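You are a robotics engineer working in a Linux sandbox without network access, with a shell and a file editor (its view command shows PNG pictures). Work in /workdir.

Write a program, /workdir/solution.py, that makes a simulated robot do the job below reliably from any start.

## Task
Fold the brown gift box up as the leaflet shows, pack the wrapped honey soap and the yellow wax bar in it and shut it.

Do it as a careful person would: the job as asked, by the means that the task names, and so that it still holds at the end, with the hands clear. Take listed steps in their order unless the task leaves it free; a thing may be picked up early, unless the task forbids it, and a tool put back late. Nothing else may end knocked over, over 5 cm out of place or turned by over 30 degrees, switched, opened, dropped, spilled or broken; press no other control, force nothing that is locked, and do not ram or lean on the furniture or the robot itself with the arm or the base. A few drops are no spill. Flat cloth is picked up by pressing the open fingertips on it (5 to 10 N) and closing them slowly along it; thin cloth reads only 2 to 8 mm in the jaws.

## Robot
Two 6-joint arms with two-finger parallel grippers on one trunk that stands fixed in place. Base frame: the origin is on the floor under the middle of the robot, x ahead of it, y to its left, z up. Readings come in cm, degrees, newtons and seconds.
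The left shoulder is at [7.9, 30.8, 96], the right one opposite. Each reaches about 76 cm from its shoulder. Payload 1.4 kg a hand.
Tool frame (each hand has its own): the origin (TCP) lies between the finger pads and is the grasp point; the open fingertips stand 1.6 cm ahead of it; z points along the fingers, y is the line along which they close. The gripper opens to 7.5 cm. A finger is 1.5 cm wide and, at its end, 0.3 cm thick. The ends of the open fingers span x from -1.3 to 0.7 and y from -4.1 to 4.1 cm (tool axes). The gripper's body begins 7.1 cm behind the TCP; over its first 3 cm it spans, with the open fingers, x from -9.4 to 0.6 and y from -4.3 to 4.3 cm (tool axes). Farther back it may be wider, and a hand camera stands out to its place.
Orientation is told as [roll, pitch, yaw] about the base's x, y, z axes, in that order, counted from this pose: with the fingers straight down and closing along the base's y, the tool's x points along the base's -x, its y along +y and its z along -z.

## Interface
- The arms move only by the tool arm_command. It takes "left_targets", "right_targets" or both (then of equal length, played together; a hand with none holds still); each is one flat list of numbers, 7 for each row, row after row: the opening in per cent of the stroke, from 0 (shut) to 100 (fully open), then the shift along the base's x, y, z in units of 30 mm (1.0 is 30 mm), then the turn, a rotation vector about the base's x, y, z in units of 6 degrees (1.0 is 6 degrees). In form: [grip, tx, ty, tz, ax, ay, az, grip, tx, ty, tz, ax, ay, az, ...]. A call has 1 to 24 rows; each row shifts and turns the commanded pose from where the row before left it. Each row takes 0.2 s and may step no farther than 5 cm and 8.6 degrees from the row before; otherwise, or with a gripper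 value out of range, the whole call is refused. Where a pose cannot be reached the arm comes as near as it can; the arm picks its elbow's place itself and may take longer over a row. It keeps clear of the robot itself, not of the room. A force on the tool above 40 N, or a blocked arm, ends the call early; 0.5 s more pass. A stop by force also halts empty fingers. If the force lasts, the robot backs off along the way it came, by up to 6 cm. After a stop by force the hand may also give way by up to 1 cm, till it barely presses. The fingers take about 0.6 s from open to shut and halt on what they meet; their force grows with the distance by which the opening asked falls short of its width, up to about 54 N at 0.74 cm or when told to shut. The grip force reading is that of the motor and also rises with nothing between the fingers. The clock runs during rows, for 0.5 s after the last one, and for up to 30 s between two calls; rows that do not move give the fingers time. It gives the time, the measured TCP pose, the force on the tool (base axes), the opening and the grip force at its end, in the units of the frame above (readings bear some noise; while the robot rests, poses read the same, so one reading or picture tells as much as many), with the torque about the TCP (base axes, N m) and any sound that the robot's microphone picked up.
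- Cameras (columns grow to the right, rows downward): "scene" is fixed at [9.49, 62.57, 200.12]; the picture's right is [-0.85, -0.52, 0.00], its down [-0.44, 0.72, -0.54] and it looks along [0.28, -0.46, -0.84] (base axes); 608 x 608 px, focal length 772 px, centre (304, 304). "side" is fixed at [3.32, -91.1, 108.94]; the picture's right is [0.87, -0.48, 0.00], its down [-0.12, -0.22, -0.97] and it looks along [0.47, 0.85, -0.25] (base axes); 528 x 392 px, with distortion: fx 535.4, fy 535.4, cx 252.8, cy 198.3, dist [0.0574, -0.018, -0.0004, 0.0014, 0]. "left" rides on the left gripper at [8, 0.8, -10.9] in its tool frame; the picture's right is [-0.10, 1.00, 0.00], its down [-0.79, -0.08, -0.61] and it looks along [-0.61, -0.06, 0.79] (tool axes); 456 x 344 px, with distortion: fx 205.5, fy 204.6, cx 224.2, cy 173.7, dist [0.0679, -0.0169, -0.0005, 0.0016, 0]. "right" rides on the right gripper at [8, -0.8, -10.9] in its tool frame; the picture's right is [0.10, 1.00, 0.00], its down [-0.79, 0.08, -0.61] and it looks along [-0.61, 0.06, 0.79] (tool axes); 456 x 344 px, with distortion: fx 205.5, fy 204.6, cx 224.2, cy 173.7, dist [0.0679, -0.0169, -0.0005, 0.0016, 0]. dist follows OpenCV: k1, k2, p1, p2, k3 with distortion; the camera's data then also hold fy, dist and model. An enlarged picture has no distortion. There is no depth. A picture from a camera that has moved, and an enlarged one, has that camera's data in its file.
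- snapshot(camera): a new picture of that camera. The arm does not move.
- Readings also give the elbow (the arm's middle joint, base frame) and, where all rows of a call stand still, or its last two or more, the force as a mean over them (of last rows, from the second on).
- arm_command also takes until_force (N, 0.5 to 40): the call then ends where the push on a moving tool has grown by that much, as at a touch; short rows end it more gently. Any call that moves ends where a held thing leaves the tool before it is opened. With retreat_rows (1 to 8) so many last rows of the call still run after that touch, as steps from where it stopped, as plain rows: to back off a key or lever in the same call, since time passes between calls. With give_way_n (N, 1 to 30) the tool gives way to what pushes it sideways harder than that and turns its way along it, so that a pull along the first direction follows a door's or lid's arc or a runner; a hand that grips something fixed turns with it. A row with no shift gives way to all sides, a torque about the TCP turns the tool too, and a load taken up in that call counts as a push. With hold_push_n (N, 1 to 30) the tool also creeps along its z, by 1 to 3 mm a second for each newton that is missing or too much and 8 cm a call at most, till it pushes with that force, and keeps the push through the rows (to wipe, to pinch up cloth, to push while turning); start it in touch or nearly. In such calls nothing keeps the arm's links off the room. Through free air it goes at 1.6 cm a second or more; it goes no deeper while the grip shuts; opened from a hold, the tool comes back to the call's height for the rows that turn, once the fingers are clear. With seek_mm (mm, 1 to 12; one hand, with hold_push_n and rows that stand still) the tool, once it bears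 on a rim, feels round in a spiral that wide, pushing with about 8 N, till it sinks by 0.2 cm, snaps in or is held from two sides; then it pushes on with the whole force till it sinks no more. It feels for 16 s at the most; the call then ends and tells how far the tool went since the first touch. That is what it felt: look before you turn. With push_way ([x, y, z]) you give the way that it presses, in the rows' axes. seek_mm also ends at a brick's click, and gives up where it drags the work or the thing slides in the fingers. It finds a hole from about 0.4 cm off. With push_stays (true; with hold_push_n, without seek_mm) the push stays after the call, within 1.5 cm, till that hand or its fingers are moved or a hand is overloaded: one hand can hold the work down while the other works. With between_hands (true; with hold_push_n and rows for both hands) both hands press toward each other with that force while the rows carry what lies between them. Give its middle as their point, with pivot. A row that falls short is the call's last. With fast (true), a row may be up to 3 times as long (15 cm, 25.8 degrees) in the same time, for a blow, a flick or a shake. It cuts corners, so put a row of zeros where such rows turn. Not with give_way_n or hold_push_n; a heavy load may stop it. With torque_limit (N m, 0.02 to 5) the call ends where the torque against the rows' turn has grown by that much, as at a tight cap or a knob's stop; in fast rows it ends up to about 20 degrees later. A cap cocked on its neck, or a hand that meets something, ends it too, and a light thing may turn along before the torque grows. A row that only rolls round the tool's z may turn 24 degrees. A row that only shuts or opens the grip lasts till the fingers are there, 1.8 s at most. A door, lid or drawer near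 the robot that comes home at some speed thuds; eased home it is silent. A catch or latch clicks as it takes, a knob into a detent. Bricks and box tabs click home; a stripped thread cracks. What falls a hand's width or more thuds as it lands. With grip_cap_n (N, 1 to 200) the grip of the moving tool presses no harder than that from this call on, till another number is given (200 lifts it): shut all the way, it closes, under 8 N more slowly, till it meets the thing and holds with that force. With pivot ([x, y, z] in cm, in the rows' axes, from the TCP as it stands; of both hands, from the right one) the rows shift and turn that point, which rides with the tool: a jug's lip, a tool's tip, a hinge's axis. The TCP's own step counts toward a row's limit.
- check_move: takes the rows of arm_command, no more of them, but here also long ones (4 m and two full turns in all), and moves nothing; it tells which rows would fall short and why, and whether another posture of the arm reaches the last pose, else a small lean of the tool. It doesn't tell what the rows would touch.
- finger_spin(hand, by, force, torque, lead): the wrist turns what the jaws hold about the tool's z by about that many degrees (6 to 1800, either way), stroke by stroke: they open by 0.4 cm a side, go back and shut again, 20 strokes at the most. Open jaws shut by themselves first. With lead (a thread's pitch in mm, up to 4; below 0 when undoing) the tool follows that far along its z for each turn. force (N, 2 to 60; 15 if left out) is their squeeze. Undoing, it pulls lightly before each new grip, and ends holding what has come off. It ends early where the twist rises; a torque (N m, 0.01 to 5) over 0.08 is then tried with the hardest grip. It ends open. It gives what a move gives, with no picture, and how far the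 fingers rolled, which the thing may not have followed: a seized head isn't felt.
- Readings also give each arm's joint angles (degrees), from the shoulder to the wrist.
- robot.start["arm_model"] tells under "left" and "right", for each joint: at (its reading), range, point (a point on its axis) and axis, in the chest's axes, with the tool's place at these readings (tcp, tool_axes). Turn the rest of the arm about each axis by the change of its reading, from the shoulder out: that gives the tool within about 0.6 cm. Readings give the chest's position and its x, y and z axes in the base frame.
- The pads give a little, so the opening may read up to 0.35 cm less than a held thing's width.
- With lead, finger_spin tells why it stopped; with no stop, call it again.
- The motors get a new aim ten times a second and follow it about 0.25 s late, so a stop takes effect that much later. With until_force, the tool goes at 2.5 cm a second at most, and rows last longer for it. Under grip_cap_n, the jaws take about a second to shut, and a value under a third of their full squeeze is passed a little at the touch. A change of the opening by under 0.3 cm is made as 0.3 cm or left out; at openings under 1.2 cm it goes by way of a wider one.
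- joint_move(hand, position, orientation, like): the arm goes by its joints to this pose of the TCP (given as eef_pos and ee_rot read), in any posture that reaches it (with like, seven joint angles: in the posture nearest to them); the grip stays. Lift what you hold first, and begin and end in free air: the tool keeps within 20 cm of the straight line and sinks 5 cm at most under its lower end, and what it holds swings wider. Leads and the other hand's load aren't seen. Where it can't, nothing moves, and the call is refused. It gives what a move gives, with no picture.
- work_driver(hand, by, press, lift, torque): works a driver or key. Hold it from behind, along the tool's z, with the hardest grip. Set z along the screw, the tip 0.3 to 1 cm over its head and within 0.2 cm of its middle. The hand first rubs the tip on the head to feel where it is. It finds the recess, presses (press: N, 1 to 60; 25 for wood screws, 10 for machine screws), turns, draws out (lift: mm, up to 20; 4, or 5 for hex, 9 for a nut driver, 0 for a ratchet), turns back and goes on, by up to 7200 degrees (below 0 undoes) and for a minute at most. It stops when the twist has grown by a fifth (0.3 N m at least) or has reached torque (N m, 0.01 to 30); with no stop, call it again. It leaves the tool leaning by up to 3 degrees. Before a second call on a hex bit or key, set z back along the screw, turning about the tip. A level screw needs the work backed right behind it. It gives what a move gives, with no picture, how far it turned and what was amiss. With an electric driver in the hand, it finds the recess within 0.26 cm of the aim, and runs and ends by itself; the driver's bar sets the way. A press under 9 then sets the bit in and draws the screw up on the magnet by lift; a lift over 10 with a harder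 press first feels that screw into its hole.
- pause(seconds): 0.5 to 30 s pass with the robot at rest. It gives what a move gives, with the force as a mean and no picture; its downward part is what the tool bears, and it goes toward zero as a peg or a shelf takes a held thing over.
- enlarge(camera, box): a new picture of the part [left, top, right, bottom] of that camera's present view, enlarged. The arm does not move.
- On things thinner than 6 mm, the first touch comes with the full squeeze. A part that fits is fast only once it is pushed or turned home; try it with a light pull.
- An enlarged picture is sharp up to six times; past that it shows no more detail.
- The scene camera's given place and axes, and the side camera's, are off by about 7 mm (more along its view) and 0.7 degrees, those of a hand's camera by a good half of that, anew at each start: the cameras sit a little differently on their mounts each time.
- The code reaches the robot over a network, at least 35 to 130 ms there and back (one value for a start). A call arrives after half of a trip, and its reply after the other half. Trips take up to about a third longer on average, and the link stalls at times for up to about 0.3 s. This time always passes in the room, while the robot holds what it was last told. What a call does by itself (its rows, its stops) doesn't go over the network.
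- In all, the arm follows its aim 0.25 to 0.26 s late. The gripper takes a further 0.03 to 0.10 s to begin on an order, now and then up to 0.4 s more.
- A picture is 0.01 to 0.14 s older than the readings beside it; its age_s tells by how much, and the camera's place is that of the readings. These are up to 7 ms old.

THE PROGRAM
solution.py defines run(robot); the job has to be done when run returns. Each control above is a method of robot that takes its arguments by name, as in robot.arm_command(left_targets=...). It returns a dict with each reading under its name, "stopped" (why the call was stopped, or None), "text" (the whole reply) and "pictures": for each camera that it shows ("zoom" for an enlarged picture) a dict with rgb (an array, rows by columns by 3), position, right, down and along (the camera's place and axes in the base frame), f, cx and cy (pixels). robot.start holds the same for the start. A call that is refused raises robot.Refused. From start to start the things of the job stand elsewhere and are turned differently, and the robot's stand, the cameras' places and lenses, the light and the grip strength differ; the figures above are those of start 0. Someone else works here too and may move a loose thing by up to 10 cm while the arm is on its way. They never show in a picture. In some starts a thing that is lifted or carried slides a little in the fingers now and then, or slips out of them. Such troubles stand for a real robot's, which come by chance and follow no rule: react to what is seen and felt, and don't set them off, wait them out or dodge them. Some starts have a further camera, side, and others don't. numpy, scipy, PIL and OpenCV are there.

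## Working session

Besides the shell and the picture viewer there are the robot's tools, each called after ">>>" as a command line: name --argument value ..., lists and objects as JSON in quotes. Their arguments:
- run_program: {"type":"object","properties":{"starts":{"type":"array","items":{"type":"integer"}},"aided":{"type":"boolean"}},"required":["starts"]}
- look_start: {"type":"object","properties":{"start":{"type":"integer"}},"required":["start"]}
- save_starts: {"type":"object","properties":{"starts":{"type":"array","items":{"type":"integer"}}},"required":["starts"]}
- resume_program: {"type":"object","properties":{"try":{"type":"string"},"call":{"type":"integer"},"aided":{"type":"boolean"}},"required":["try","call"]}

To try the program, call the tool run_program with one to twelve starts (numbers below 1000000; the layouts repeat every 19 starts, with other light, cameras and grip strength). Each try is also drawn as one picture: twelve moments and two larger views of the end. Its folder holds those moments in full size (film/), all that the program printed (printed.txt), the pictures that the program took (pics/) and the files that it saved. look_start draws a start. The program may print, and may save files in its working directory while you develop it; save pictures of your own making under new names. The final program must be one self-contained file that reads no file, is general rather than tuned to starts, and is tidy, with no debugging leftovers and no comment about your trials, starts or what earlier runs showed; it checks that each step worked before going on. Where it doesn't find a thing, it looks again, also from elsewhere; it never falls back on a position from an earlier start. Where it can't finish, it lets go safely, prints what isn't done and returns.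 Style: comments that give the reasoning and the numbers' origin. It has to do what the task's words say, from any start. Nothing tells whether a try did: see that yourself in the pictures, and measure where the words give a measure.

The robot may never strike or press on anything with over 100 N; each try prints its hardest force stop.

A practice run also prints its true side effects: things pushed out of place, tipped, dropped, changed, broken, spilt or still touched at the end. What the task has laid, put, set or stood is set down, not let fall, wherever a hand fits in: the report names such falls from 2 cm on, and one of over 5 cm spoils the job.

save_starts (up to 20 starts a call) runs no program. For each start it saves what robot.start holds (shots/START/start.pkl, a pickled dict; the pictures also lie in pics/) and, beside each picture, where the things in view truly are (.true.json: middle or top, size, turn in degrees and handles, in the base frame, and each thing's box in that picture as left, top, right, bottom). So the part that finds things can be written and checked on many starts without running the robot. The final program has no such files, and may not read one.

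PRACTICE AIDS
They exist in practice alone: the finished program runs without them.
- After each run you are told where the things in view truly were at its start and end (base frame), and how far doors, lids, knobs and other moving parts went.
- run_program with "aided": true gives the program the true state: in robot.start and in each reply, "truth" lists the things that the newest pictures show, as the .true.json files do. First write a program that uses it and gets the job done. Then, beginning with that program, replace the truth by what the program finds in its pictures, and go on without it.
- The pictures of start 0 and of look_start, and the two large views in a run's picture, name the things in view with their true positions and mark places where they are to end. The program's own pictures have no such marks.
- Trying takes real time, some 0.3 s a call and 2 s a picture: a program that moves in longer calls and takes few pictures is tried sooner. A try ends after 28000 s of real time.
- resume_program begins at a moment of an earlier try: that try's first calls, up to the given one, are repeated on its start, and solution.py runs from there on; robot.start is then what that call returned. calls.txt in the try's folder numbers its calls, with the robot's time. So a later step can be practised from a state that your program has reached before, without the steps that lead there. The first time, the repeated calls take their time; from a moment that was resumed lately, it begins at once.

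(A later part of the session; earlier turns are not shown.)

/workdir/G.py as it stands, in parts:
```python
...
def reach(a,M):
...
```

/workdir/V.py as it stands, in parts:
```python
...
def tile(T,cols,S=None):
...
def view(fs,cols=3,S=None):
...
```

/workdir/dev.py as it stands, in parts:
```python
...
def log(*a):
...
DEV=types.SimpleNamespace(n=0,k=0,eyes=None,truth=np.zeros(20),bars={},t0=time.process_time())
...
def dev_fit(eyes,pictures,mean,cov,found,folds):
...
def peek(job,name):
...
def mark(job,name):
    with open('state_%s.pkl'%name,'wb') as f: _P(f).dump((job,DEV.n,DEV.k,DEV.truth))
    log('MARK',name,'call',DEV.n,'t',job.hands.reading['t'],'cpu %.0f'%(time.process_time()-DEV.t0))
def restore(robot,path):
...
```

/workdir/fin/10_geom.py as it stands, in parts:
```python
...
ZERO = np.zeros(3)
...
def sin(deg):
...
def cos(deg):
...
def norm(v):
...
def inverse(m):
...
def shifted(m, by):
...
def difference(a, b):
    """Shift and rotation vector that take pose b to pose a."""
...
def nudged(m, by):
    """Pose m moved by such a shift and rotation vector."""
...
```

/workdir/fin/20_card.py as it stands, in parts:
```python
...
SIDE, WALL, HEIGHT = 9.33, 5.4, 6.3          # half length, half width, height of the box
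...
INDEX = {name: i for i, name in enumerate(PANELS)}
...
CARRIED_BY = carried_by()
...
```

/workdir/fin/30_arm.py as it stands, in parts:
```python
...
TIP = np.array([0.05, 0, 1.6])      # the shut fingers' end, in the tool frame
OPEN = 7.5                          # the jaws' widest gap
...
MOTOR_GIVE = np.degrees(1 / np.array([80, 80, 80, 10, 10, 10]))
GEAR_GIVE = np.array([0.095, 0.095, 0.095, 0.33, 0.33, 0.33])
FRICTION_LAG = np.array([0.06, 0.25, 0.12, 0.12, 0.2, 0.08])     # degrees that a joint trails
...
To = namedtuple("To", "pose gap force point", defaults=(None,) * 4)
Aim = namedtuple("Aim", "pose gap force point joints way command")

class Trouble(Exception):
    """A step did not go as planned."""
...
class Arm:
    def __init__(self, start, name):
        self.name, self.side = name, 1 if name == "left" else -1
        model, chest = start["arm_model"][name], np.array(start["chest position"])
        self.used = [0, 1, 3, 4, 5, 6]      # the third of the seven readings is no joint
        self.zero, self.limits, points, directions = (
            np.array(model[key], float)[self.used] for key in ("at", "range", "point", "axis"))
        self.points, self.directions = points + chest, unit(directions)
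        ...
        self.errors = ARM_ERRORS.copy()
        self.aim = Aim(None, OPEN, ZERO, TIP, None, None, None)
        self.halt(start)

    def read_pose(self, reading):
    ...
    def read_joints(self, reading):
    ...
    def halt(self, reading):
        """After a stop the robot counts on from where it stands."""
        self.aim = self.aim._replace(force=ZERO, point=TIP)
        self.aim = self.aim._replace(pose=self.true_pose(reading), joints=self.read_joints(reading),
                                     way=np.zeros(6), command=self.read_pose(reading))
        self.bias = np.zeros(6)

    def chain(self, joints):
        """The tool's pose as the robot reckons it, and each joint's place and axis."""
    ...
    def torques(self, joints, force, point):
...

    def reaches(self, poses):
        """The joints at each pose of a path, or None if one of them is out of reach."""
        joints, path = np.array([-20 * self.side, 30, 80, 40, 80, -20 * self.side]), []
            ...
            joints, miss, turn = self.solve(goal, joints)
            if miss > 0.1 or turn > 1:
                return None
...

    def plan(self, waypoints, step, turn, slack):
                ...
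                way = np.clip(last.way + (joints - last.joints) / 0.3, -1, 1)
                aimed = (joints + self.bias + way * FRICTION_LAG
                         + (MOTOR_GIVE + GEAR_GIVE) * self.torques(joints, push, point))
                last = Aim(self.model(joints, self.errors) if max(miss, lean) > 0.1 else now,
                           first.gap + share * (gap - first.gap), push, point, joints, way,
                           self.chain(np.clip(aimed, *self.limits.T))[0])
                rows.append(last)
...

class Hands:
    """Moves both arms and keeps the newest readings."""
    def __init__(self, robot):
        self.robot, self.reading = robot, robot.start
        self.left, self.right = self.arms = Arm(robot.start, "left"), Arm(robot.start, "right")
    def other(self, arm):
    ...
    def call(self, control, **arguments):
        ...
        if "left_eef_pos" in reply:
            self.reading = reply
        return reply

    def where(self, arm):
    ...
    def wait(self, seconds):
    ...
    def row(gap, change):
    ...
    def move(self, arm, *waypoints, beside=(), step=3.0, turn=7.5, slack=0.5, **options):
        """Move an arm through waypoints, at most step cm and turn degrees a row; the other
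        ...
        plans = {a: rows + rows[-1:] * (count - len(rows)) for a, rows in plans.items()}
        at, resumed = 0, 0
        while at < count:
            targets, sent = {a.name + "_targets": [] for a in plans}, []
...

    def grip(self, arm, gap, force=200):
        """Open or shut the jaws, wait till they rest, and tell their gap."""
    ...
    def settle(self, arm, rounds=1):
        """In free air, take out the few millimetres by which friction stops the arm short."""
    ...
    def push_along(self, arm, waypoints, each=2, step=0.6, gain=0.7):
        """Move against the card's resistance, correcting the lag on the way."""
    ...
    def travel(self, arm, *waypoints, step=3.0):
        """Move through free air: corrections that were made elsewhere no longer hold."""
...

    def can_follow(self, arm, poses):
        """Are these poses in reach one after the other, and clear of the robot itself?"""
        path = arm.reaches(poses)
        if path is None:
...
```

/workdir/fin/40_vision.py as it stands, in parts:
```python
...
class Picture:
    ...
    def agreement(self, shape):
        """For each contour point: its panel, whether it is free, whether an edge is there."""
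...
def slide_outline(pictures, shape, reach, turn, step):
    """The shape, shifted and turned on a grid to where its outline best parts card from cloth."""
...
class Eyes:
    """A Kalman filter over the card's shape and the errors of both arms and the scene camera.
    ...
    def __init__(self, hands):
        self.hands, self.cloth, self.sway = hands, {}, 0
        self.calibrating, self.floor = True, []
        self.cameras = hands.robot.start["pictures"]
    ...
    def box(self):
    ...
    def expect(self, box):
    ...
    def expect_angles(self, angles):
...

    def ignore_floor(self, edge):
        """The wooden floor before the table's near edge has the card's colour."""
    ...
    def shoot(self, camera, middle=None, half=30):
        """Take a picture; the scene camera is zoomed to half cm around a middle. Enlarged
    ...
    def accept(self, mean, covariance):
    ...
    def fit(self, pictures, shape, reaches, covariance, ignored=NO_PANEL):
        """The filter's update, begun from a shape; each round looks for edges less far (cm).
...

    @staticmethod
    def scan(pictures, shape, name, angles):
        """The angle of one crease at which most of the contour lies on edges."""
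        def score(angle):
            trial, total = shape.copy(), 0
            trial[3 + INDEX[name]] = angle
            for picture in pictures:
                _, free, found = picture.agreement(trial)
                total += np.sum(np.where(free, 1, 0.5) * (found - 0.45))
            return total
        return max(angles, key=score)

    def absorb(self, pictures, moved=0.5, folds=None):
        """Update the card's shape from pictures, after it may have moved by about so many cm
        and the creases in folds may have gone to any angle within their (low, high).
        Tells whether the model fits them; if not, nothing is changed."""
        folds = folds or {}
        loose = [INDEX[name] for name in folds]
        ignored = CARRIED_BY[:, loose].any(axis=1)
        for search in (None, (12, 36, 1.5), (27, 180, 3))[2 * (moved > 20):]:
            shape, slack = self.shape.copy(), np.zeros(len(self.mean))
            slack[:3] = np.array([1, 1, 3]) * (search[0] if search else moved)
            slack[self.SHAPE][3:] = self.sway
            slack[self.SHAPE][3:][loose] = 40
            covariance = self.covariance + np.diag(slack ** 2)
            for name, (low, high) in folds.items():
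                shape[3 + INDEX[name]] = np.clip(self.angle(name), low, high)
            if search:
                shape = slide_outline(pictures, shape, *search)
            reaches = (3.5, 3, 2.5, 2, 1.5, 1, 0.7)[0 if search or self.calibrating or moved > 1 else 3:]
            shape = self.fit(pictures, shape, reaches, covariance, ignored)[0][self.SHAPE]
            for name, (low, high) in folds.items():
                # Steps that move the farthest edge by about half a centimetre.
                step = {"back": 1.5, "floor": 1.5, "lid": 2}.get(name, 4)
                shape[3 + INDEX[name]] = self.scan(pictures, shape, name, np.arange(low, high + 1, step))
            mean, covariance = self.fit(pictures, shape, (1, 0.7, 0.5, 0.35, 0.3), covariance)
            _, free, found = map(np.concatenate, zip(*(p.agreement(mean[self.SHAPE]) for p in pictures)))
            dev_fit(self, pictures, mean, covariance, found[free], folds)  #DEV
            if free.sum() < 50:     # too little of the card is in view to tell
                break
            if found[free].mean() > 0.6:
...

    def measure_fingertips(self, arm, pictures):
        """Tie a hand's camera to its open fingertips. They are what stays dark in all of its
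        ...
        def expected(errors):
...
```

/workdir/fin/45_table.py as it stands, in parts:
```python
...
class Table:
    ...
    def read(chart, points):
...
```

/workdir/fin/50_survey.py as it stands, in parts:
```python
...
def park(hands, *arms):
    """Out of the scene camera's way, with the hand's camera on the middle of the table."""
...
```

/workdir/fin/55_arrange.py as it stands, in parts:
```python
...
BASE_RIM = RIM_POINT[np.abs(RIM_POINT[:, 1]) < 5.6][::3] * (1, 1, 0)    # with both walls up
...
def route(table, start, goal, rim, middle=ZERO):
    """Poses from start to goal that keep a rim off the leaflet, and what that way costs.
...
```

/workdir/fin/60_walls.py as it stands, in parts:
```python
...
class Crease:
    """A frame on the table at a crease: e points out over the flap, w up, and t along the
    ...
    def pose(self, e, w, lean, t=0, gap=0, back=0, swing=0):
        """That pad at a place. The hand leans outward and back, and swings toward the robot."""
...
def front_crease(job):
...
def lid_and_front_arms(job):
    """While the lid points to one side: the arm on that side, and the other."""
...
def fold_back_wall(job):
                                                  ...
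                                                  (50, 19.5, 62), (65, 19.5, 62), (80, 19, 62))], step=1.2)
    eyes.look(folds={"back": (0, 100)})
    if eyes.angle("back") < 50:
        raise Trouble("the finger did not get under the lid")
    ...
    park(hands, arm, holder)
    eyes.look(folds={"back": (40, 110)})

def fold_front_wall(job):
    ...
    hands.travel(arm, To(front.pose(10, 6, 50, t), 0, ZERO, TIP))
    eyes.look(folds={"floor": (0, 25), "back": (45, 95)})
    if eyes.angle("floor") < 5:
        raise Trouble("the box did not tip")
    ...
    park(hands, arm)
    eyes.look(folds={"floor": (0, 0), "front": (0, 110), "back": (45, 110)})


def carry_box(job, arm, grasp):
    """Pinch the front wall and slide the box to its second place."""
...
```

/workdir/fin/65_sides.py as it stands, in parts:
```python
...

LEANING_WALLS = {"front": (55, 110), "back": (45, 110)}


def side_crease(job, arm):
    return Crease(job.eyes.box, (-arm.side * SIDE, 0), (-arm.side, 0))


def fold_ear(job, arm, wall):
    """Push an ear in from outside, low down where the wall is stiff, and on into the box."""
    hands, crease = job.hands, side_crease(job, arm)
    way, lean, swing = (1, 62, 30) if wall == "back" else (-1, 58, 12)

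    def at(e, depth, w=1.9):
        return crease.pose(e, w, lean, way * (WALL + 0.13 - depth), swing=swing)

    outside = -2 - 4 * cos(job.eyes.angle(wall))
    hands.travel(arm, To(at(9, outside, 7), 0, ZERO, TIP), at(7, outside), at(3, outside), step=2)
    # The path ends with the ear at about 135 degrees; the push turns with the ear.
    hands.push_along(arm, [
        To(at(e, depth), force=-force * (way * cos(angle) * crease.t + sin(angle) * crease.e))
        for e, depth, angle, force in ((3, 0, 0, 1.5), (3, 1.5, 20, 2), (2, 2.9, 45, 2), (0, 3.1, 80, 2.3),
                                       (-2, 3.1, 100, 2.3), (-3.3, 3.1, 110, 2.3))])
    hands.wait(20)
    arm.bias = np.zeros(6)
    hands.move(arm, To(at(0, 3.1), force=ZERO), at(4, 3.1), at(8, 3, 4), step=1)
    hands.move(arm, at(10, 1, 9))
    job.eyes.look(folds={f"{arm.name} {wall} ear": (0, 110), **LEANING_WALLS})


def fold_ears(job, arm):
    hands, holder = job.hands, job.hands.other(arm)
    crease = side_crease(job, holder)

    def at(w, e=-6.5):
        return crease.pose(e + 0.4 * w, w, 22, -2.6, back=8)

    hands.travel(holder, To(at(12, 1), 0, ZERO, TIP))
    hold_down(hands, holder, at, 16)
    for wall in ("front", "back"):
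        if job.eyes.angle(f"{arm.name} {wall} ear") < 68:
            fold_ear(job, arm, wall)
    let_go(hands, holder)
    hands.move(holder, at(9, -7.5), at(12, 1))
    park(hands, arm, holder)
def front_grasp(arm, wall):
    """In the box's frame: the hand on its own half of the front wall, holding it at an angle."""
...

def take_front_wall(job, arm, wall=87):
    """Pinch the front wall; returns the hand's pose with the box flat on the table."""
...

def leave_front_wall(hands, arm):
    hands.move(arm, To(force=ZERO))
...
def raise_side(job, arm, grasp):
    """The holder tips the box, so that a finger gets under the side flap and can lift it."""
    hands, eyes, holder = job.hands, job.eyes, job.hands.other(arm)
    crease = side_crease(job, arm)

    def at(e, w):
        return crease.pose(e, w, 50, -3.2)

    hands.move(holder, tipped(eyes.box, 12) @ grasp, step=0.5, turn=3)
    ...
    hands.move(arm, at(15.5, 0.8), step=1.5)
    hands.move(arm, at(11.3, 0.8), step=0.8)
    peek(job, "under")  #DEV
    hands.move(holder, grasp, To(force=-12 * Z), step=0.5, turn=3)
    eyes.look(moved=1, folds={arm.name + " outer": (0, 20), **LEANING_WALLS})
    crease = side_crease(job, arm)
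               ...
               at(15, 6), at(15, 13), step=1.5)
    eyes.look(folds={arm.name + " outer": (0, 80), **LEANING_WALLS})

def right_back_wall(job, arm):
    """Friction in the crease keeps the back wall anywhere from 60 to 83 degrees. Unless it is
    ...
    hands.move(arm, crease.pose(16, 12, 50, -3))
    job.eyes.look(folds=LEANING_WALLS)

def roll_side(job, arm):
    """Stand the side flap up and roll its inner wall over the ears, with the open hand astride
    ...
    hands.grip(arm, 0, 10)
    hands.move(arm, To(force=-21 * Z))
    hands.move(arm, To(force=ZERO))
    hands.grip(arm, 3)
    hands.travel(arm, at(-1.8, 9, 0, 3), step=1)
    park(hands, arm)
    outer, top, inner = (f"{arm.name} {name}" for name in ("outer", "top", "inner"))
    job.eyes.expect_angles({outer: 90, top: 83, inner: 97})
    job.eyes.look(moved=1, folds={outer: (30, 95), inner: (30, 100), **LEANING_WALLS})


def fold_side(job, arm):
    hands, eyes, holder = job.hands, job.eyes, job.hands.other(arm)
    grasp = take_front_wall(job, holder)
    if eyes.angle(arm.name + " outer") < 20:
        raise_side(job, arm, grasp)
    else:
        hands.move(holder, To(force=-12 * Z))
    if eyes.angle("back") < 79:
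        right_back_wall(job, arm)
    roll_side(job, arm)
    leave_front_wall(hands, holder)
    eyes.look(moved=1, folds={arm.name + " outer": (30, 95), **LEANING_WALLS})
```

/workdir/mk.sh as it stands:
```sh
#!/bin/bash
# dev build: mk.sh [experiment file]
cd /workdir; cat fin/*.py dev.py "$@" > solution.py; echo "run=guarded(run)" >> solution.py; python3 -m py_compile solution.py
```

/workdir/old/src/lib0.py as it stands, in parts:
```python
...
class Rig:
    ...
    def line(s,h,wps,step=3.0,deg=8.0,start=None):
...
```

```bash
cd /workdir; sed -n '259,262p' runs/069_start1/calls.txt | cut -c1-900; ls runs/069_start1 | grep -v '^fit\|^bar'; grep -h "out of reach" -r runs/0[3-6]*/log.txt | cut -c1-220 | sort | uniq | shuf -n 12 --random-source=dev.py; grep -n "reach\|short" src/lib3.py | head; python3 -c "
from V import *
view(['runs/069_start5/fit072.jpg','runs/069_start11/fit062.jpg','runs/069_start16/fit081.jpg'],1)"
```

```text
259 415.1 s arm_command
260 418.1 s arm_command
261 420.3 s arm_command
262 422.5 s arm_command
calls.txt
film
film.png
log.txt
peek0201_b140.jpg
peek0233_f140.jpg
peek0326_under.jpg
peek0358_die.jpg
peek0389_under.jpg
peek0421_die.jpg
pics
printed.txt
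solution.py
state_A.pkl
state_B.pkl
state_ears.pkl
state_right.pkl
state_tray.pkl
  >> 128 right hand out of reach, approached as far as the arm can: row 1 (row 1: the arm would meet the other arm; short by 0.7 cm and 1.0 degrees)
  >> 135 right hand out of reach, approached as far as the arm can: row 1 (row 1: the arm would meet the other arm; short by 0.7 cm and 3.0 degrees)
  >> 268 left hand out of reach, approached as far as the arm can: row 4 (row 4: the arm would meet the other arm; short by 0.8 cm and 0.0 degrees)
  >> 308 right hand out of reach, approached as far as the arm can: row 1 (row 1: the arm would meet the robot's body; short by 2.9 cm and 0.0 degrees)
  >> 334 right hand out of reach, approached as far as the arm can: row 18 (row 18: joint 4 at its end (1 is at the shoulder); short by 0.6 cm and 0.0 degrees)
  >> 260 right hand out of reach, approached as far as the arm can: row 12 (row 12: the arm would meet the robot's body; short by 0.7 cm and 0.0 degrees)
  >> 338 right hand out of reach, approached as far as the arm can: row 2 (row 2: joint 4 at its end (1 is at the shoulder); short by 1.9 cm and 2.0 degrees)
  >> 135 right hand out of reach, approached as far as the arm can: row 1 (row 1: the arm would meet the other arm; short by 0.6 cm and 1.0 degrees)
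  >> 309 right hand out of reach, approached as far as the arm can: row 1 (row 1: the arm would meet the robot's body; short by 0.8 cm and 0.0 degrees)
  >> 322 right hand out of reach, approached as far as the arm can: row 9 (row 9: joint 4 at its end (1 is at the shoulder); short by 1.5 cm and 2.0 degrees)
  >> 310 right hand out of reach, approached as far as the arm can: row 1 (row 1: the arm would meet the robot's body; short by 4.2 cm and 0.0 degrees)
  >> 310 left hand out of reach, approached as far as the arm can: row 8 (row 8: joint 4 at its end (1 is at the shoulder); short by 1.3 cm and 3.0 degrees)
11:class Unreachable(Exception): pass
71:                if miss>.4 or turn>40: log('UNREACH',a.h,M[:3,3],q1,miss,turn); raise Unreachable()
114:        r=s.robot.check_move(**{a.h+'_targets':rows}); s.n+=1; return 'short' not in r['text']
```

View /workdir/pics/sheet.png

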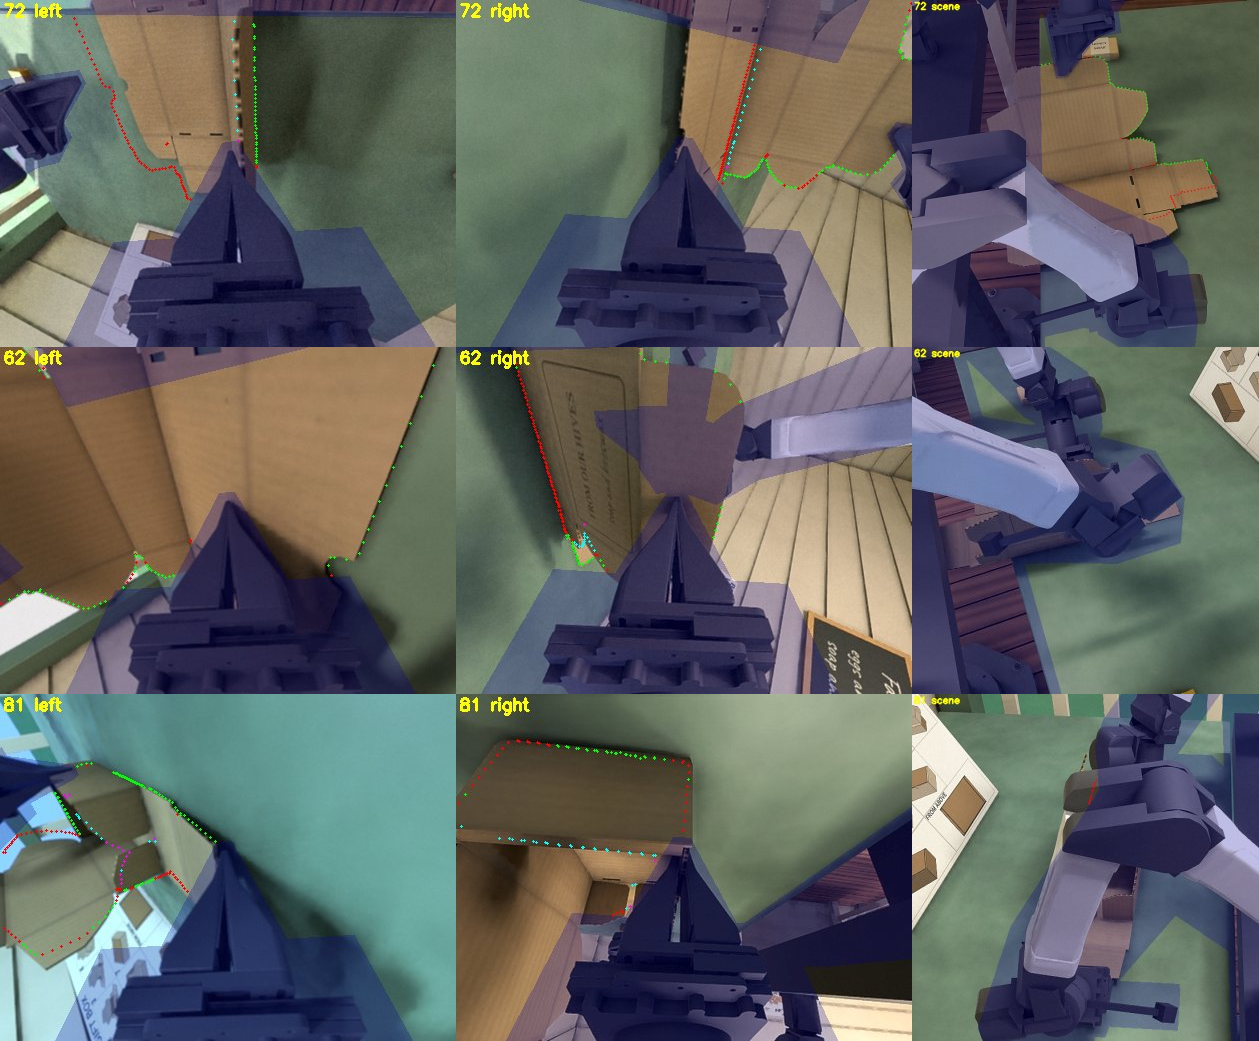

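```bash
cd /workdir; cat > ed.py <<'EOF'
def sub(f,a,b):
    f=f if '/' in f or f=='dev.py' else __import__('glob').glob('/workdir/fin/%s*'%f)[0]
    s=open(f).read(); assert s.count(a)==1,(f,a,s.count(a)); open(f,'w').write(s.replace(a,b))
def between(f,a,b,new):
    """replace from the start of a up to (not including) b"""
    f=f if '/' in f or f=='dev.py' else __import__('glob').glob('/workdir/fin/%s*'%f)[0]
    s=open(f).read(); assert s.count(a)==1,(f,a,s.count(a)); i=s.index(a); j=s.index(b,i+1) if b else len(s); open(f,'w').write(s[:i]+new+s[j:])
EOF
python3 - <<'EOF'
from ed import *
sub('30','Aim = namedtuple("Aim", "pose gap force point joints way command")','''# One row: the same, with the joints, the way each last moved, how far beyond them the motors
# are aimed, and the pose that is commanded for that.
Aim = namedtuple("Aim", "pose gap force point joints way lead command")''')
sub('30',"Aim(None, OPEN, ZERO, TIP, None, None, None)","Aim(None, OPEN, ZERO, TIP, None, None, None, None)")
sub('30',"way=np.zeros(6), command=self.read_pose(reading))","way=np.zeros(6), lead=np.zeros(6), command=self.read_pose(reading))")
sub('30','''                aimed = (joints + self.bias + way * FRICTION_LAG
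                         + (MOTOR_GIVE + GEAR_GIVE) * self.torques(joints, push, point))''','''                lead = (self.bias + way * FRICTION_LAG
                        + (MOTOR_GIVE + GEAR_GIVE) * self.torques(joints, push, point))''')
sub('30','''push, point, joints, way,
                           self.chain(np.clip(aimed, *self.limits.T))[0])''','''push, point, joints, way, lead,
                           self.chain(np.clip(joints + lead, *self.limits.T))[0])''')
sub('30',"self.robot, self.reading = robot, robot.start","self.robot, self.reading, self.clicks = robot, robot.start, 0")
sub('30','''            self.reading = reply
''','''            self.reading = reply
        self.clicks += sum(line.count("click") for line in re.findall(r"heard:.*", reply["text"]))
''')
between('30',"        at, resumed = 0, 0\n","    def grip(",'''        at, hitches = 0, 0
        while at < count:
            targets, sent = {a.name + "_targets": [] for a in plans}, []
            while at < count and len(sent) < 24:
                changes = {a: difference(rows[at].command, a.aim.command) for a, rows in plans.items()}
                parts = 1 + int(max(max(norm(c[:3]) / 4.8, norm(c[3:]) / 8.4) for c in changes.values()))
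                for a, change in changes.items():
                    a.aim = plans[a][at]._replace(command=nudged(a.aim.command, change / parts))
                    targets[a.name + "_targets"] += self.row(a.aim.gap, change / parts)
                sent.append((at, {a: a.aim for a in plans}))
                at += parts == 1
            reply = self.call("arm_command", **targets, **options)
            short = re.search(r"out of reach.*?row (\\d+).*short by ([\\d.]+) cm", reply["text"])
            # Card that touches both fingers counts as held, and ends the call when it slides
            # off them. That is no trouble here.
            slid = "left the tool" in reply["text"] and re.search(r"in row (\\d+)", reply["text"])
            if not (reply["stopped"] or short):
                continue
            hitches += 1
            if hitches > 8 or (reply["stopped"] and not slid):
                for a in self.arms:
                    a.halt(reply)
                raise Trouble(f"the move was stopped: {reply['stopped'] or 'out of reach'}")
            # The call ended in that row, and the robot counts on from where it has got to.
            at, aims = sent[min(int((slid or short).group(1)), len(sent)) - 1]
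            at += not slid
            for a in self.arms:
                a.aim = aims.get(a, a.aim)
                if slid:
                    plans.setdefault(a, [a.aim] * count)
                    a.aim = a.aim._replace(command=a.read_pose(reply))
                elif f"{a.name} hand out of reach" in reply["text"]:
                    a.aim = a.aim._replace(command=a.chain(a.read_joints(reply) + a.aim.lead)[0])
            if not slid and float(short.group(2)) > slack + 1:
                raise Trouble("the hands are in each other's way or too near the robot")

''')
sub('30','''    def reaches(self, poses):
        """The joints at each pose of a path, or None if one of them is out of reach."""''','''    def reaches(self, poses, lean=1):
        """The joints at each pose of a path, or None if one of them is out of reach."""''')
sub('30',"if miss > 0.1 or turn > 1:","if miss > 0.1 or turn > lean:")
sub('30',"def can_follow(self, arm, poses):","def can_follow(self, arm, poses, lean=1):")
sub('30',"path = arm.reaches(poses)","path = arm.reaches(poses, lean)")
# vision
between('40',"    @staticmethod\n    def scan(","    def measure_fingertips",'''    @staticmethod
    def merit(pictures, shape, ignored=NO_PANEL):
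        """Contour points that lie on edges count for a shape, the others against it."""
        panel, free, found = map(np.concatenate, zip(*(p.agreement(shape) for p in pictures)))
        return np.sum(np.where(free, 1, 0.5) * (found - 0.45) * ~ignored[panel])

    def scan(self, pictures, shape, folds):
        """Try each crease through its range, leaving out the panels that hang on later ones."""
        loose = [INDEX[name] for name in folds]
        for name, (low, high) in folds.items():
            index = loose.pop(0)
            later = CARRIED_BY[:, loose].any(axis=1)
            # Steps that move the farthest edge by about half a centimetre.
            angles = np.arange(low, high + 1, {"back": 1.5, "floor": 1.5, "lid": 2}.get(name, 4))
            trials = np.tile(shape, (len(angles), 1))
            trials[:, 3 + index] = angles
            shape = max(trials, key=lambda trial: self.merit(pictures, trial, later))
        return shape

    def absorb(self, pictures, moved=0.5, folds=None):
        """Update the card's shape from pictures, after it may have moved by about so many cm
        and the creases in folds may have gone to any angle within their (low, high).
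        Tells whether the model fits them; if not, nothing is changed."""
        folds = folds or {}
        loose = [INDEX[name] for name in folds]
        ignored = CARRIED_BY[:, loose].any(axis=1)
        for search in (None, (12, 36, 1.5), (27, 180, 3))[2 * (moved > 20):]:
            shape, slack = self.shape.copy(), np.zeros(len(self.mean))
            slack[:3] = np.array([1, 1, 3]) * (search[0] if search else moved)
            slack[self.SHAPE][3:] = self.sway
            slack[self.SHAPE][3:][loose] = 40
            covariance = self.covariance + np.diag(slack ** 2)
            for name, (low, high) in folds.items():
                shape[3 + INDEX[name]] = np.clip(self.angle(name), low, high)
            if search:
                shape = slide_outline(pictures, shape, *search)
            reaches = (3.5, 3, 2.5, 2, 1.5, 1, 0.7)[0 if search or self.calibrating or moved > 1 else 3:]
            placed = self.fit(pictures, shape, reaches, covariance, ignored)[0][self.SHAPE]
            # Two guesses at the creases: as the scan has them, and as they were expected.
            guesses = [(self.scan(pictures, placed, folds), ())] + [(shape, reaches)] * bool(folds)
            fits = []
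            for guess, first in guesses:
                mean, spread = self.fit(pictures, guess, first + (1, 0.7, 0.5, 0.35, 0.3), covariance)
                fits.append((self.merit(pictures, mean[self.SHAPE]), mean, spread, [p.eye for p in pictures]))
            _, mean, covariance, eyes = max(fits, key=lambda fit: fit[0])
            for picture, eye in zip(pictures, eyes):
                picture.eye = eye
            _, free, found = map(np.concatenate, zip(*(p.agreement(mean[self.SHAPE]) for p in pictures)))
            dev_fit(self, pictures, mean, covariance, found[free], folds)  #DEV
            if free.sum() < 50:     # too little of the card is in view to tell
                break
            if found[free].mean() > 0.6:
                self.accept(mean, covariance)
                return True
        return False

    def glance(self, moved=0.5, folds=None):
        """Measure the card anew from where the hands are, if enough of it is to be seen."""
        self.pictures = [self.shoot(camera) for camera in ("left", "right", "scene")]
        return self.absorb(self.pictures, moved, folds)

    def look(self, moved=0.5, folds=None):
        if not self.glance(moved, folds):
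            raise Trouble("the box is not to be seen as expected")

''')
sub('40',"self.calibrating, self.floor = True, []","self.calibrating, self.floor, self.pictures = True, [], []")
sub('40','''    def ignore_floor(''','''    def lock(self, angles):
        """These creases can move no more."""
        self.expect_angles(angles)
        for name in angles:
            i = 3 + INDEX[name]
            self.covariance[i] = self.covariance[:, i] = self.sway[i - 3] = 0
            self.covariance[i, i] = 0.01

    def ignore_floor(''')
sub('60','''    eyes.look(folds={"back": (0, 100)})
    if eyes.angle("back") < 50:''','''    eyes.expect_angles({"back": 70, "lid": 12})
    if eyes.glance(folds={"back": (0, 100)}) and eyes.angle("back") < 50:''')
sub('60','''    eyes.look(folds={"back": (40, 110)})''','''    eyes.expect_angles({"back": 82, "lid": 0})
    eyes.look(folds={"back": (0, 110)})''')
sub('60','''    eyes.look(folds={"floor": (0, 25), "back": (45, 95)})
    if eyes.angle("floor") < 5:''','''    eyes.expect_angles({"floor": 8, "back": 70})
    if eyes.glance(folds={"floor": (0, 25), "back": (45, 95)}) and eyes.angle("floor") < 4.5:''')
sub('60','''    eyes.look(folds={"floor": (0, 0), "front": (0, 110), "back": (45, 110)})''','''    eyes.expect_angles({"floor": 0, "front": 82})
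    eyes.look(folds={"front": (0, 110), "back": (45, 110)})''')
between('60','def carry_box(',None,'''def slide_box(job, arm, grasp):
    """With the front wall in the jaws, slide the box to its second place."""
    way = route(job.table, job.eyes.box, job.place, BASE_RIM)[0]
    job.hands.move(arm, *[shifted(m @ grasp, 0.3 * Z) for m in way], step=1.5, turn=5)
    job.hands.settle(arm, 2)
    job.eyes.expect(job.place)


def pinch(hands, arm, force):
    """Shut the jaws on one layer of card."""
    if not 0.05 < hands.grip(arm, 0, force) < 0.6:
        raise Trouble("the fingers missed the card")


def turn_box(job):
    """Only the hand on the lid's side has enough turn left in its wrist for this."""
    hands, eyes, arm = job.hands, job.eyes, lid_and_front_arms(job)[0]
    over = front_crease(job).pose(3.5 * cos(eyes.angle("front")), 3.5, 0, 3)
    hands.travel(arm, To(shifted(over, 6.5 * Z), 4, ZERO, TIP), over, step=1.5)
    pinch(hands, arm, 20)
    slide_box(job, arm, inverse(eyes.box) @ over)
    hands.grip(arm, 4)
    hands.travel(arm, shifted(arm.aim.pose, 9 * Z))
    park(hands, arm)
    eyes.look(moved=2, folds={"front": (55, 110), "back": (45, 110)})


''')
between('65','LEANING_WALLS = ','def fold_ears(','''def side_crease(job, arm):
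    return Crease(job.eyes.box, (-arm.side * SIDE, 0), (-arm.side, 0))


def loose_walls(job):
    """The first finished side holds both walls upright."""
    return {} if job.locked else {"front": (55, 110), "back": (45, 110)}


def fold_ear(job, arm, wall):
    """Push an ear in from outside, low down where the wall is stiff, and on into the box."""
    hands, crease = job.hands, side_crease(job, arm)
    way, lean = (1, 62) if wall == "back" else (-1, 58)

    def at(e, depth, w=1.9):
        return crease.pose(e, w, lean, way * (WALL + 0.13 - depth), swing=swing)

    # At the front, the hand's camera comes near the robot; less swing keeps it off.
    outside = -2 - 4 * cos(job.eyes.angle(wall))
    for swing in (30,) if wall == "back" else (10, 5, 0, -5):
        approach = [at(10, 2, 6), at(7.5, 0), at(6.5, outside), at(3, outside)]
        if hands.can_follow(arm, approach, lean=10):
            break
    log("ear swing", swing)  #DEV
    hands.travel(arm, To(approach[0], 0, ZERO, TIP), *approach[1:], step=2)
    # The path ends with the ear at about 135 degrees; the push turns with the ear.
    hands.push_along(arm, [
        To(at(e, depth), force=-force * (way * cos(angle) * crease.t + sin(angle) * crease.e))
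        for e, depth, angle, force in ((3, 0, 0, 1.5), (3, 1.5, 20, 2), (2, 2.9, 45, 2), (0, 3.1, 80, 2.3),
                                       (-2, 3.1, 100, 2.3), (-3.3, 3.1, 110, 2.3))])
    hands.wait(20)
    arm.bias = np.zeros(6)
    hands.move(arm, To(at(0, 3.1), force=ZERO), at(4, 3.1), at(8, 3, 4), step=1)
    hands.move(arm, at(10, 3, 9))
    ear = f"{arm.name} {wall} ear"
    job.eyes.expect_angles({ear: 85})
    job.eyes.look(folds={**loose_walls(job), ear: (0, 110)})


''')
between('65','def take_front_wall(','def leave_front_wall','''def out_of_place(job):
    miss = difference(job.place, job.eyes.box)
    return norm(miss[:3]) > 1.2 or abs(miss[5]) > 3


def take_front_wall(job, arm):
    """Pinch the front wall, and put the box back if it has shifted. Returns the hand's pose."""
    hands, eyes = job.hands, job.eyes
    grasp = front_grasp(arm, 90 if job.locked else 87)
    seen = eyes.box @ shifted(grasp, -1.8 * cos(eyes.angle("front")) * Y)
    hands.travel(arm, To(shifted(seen, 7 * Z), 4, ZERO, TIP), step=2.5)
    hands.move(arm, seen, step=1.5)
    hands.settle(arm)
    hands.move(arm, To(eyes.box @ grasp, 2))
    pinch(hands, arm, 200)
    if out_of_place(job):
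        slide_box(job, arm, grasp)
        hands.travel(arm, eyes.box @ grasp)
        eyes.look(moved=1.5, folds=loose_walls(job))
    return arm.aim.pose


''')
sub('65','''    hands.move(arm, at(11.3, 0.8), step=0.8)
    peek(job, "under")  #DEV
    hands.move(holder, grasp, To(force=-12 * Z), step=0.5, turn=3)
    eyes.look(moved=1, folds={arm.name + " outer": (0, 20), **LEANING_WALLS})''','''    hands.move(arm, at(12, 0.8), step=0.8)
    hands.move(holder, grasp, To(force=-12 * Z), step=0.5, turn=3)
    eyes.expect_angles({outer: 4})
    eyes.glance(moved=1, folds={**loose_walls(job), outer: (0, 20)})''')
sub('65','''    crease = side_crease(job, arm)

    def at(e, w):
        return crease.pose(e, w, 50, -3.2)
''','''    crease, outer = side_crease(job, arm), arm.name + " outer"

    def at(e, w):
        return crease.pose(e, w, 50, -3.2)
''')
sub('65','''    eyes.look(folds={arm.name + " outer": (0, 80), **LEANING_WALLS})''','''    eyes.expect_angles({outer: 38})
    eyes.look(folds={**loose_walls(job), outer: (0, 80)})
    if eyes.angle(outer) < 20:
        raise Trouble("the finger did not get under the side flap")''')
sub('65',"    job.eyes.look(folds=LEANING_WALLS)","    job.eyes.expect_angles({\"back\": 82})\n    job.eyes.look(folds=loose_walls(job))")
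between('65','''    hands.move(arm, To(force=-21 * Z))''',None,'''    hands.move(arm, To(force=-21 * Z))
    hands.move(arm, To(force=ZERO))
    hands.grip(arm, 3)
    hands.travel(arm, at(-1.8, 9, 0, 3), step=1)
    park(hands, arm)


def fold_side(job, arm):
    hands, eyes, holder = job.hands, job.eyes, job.hands.other(arm)
    outer, top, inner = (f"{arm.name} {name}" for name in ("outer", "top", "inner"))
    grasp = take_front_wall(job, holder)
    if eyes.angle(outer) < 20:
        raise_side(job, arm, grasp)
    else:
        hands.move(holder, To(force=-12 * Z))
    if eyes.angle("back") < 79:
        right_back_wall(job, arm)
    clicks = hands.clicks
    roll_side(job, arm)
    leave_front_wall(hands, holder)
    if hands.clicks >= clicks + 2:      # one for each tab
        job.locked.append(arm)
        eyes.lock({outer: 90, top: 84, inner: 96, f"{arm.name} front ear": 90, f"{arm.name} back ear": 90})
        eyes.expect_angles({"front": 90, "back": 88})
        eyes.look(moved=1.5)
    else:
        eyes.expect_angles({outer: 55, top: 45, inner: 55})
        eyes.look(moved=1.5, folds={**loose_walls(job), outer: (0, 95), top: (45, 45), inner: (-45, 100)})


''')
EOF
cat > exp/base.py <<'EOF'
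class Job:
    def __init__(s,robot): s.hands=Hands(robot); s.eyes=DEV.eyes=Eyes(s.hands); s.locked=[]
def which(robot):
    import glob
    p=np.array(robot.start['left_joint angles']+robot.start['right_joint angles'])
    for f in sorted(glob.glob('/workdir/runs/*/state_*.key'))[::-1]:
        k=np.loadtxt(f)
        if abs(k[0]-robot.start['t'])<.02 and np.abs(k[1:]-p).max()<.11: return restore(robot,f[14:-4]+'.pkl'),f.split('_')[-1][:-4]
def staged(robot,stages,stop=None):
    job,at=which(robot) if robot.start['t']>1 else (Job(robot),None)
    for name,f in stages:
        if at: at=None if at==name else at; continue
        f(job); mark(job,name)
        if name==stop: break
EOF
python3 - <<'EOF'
from ed import *
sub('dev.py',"    log('MARK'","    r=job.hands.reading; np.savetxt('state_%s.key'%name,[r['t'],*r['left_joint angles'],*r['right_joint angles']])\n    log('MARK'")
EOF
cat > exp/f4.py <<'EOF'
def ears(job):
    for a in job.hands.arms[::-1]: fold_ears(job,a)
    job.eyes.look(folds=loose_walls(job))
def run(robot):
    staged(robot,[('A',arrange),('back',fold_back_wall),('front',fold_front_wall),('B',turn_box),('ears',ears),
      ('right',lambda j:fold_side(j,j.hands.right)),('tray',lambda j:fold_side(j,j.hands.left))])
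EOF
./mk.sh exp/base.py exp/f4.py
```

```text
(no output)
```

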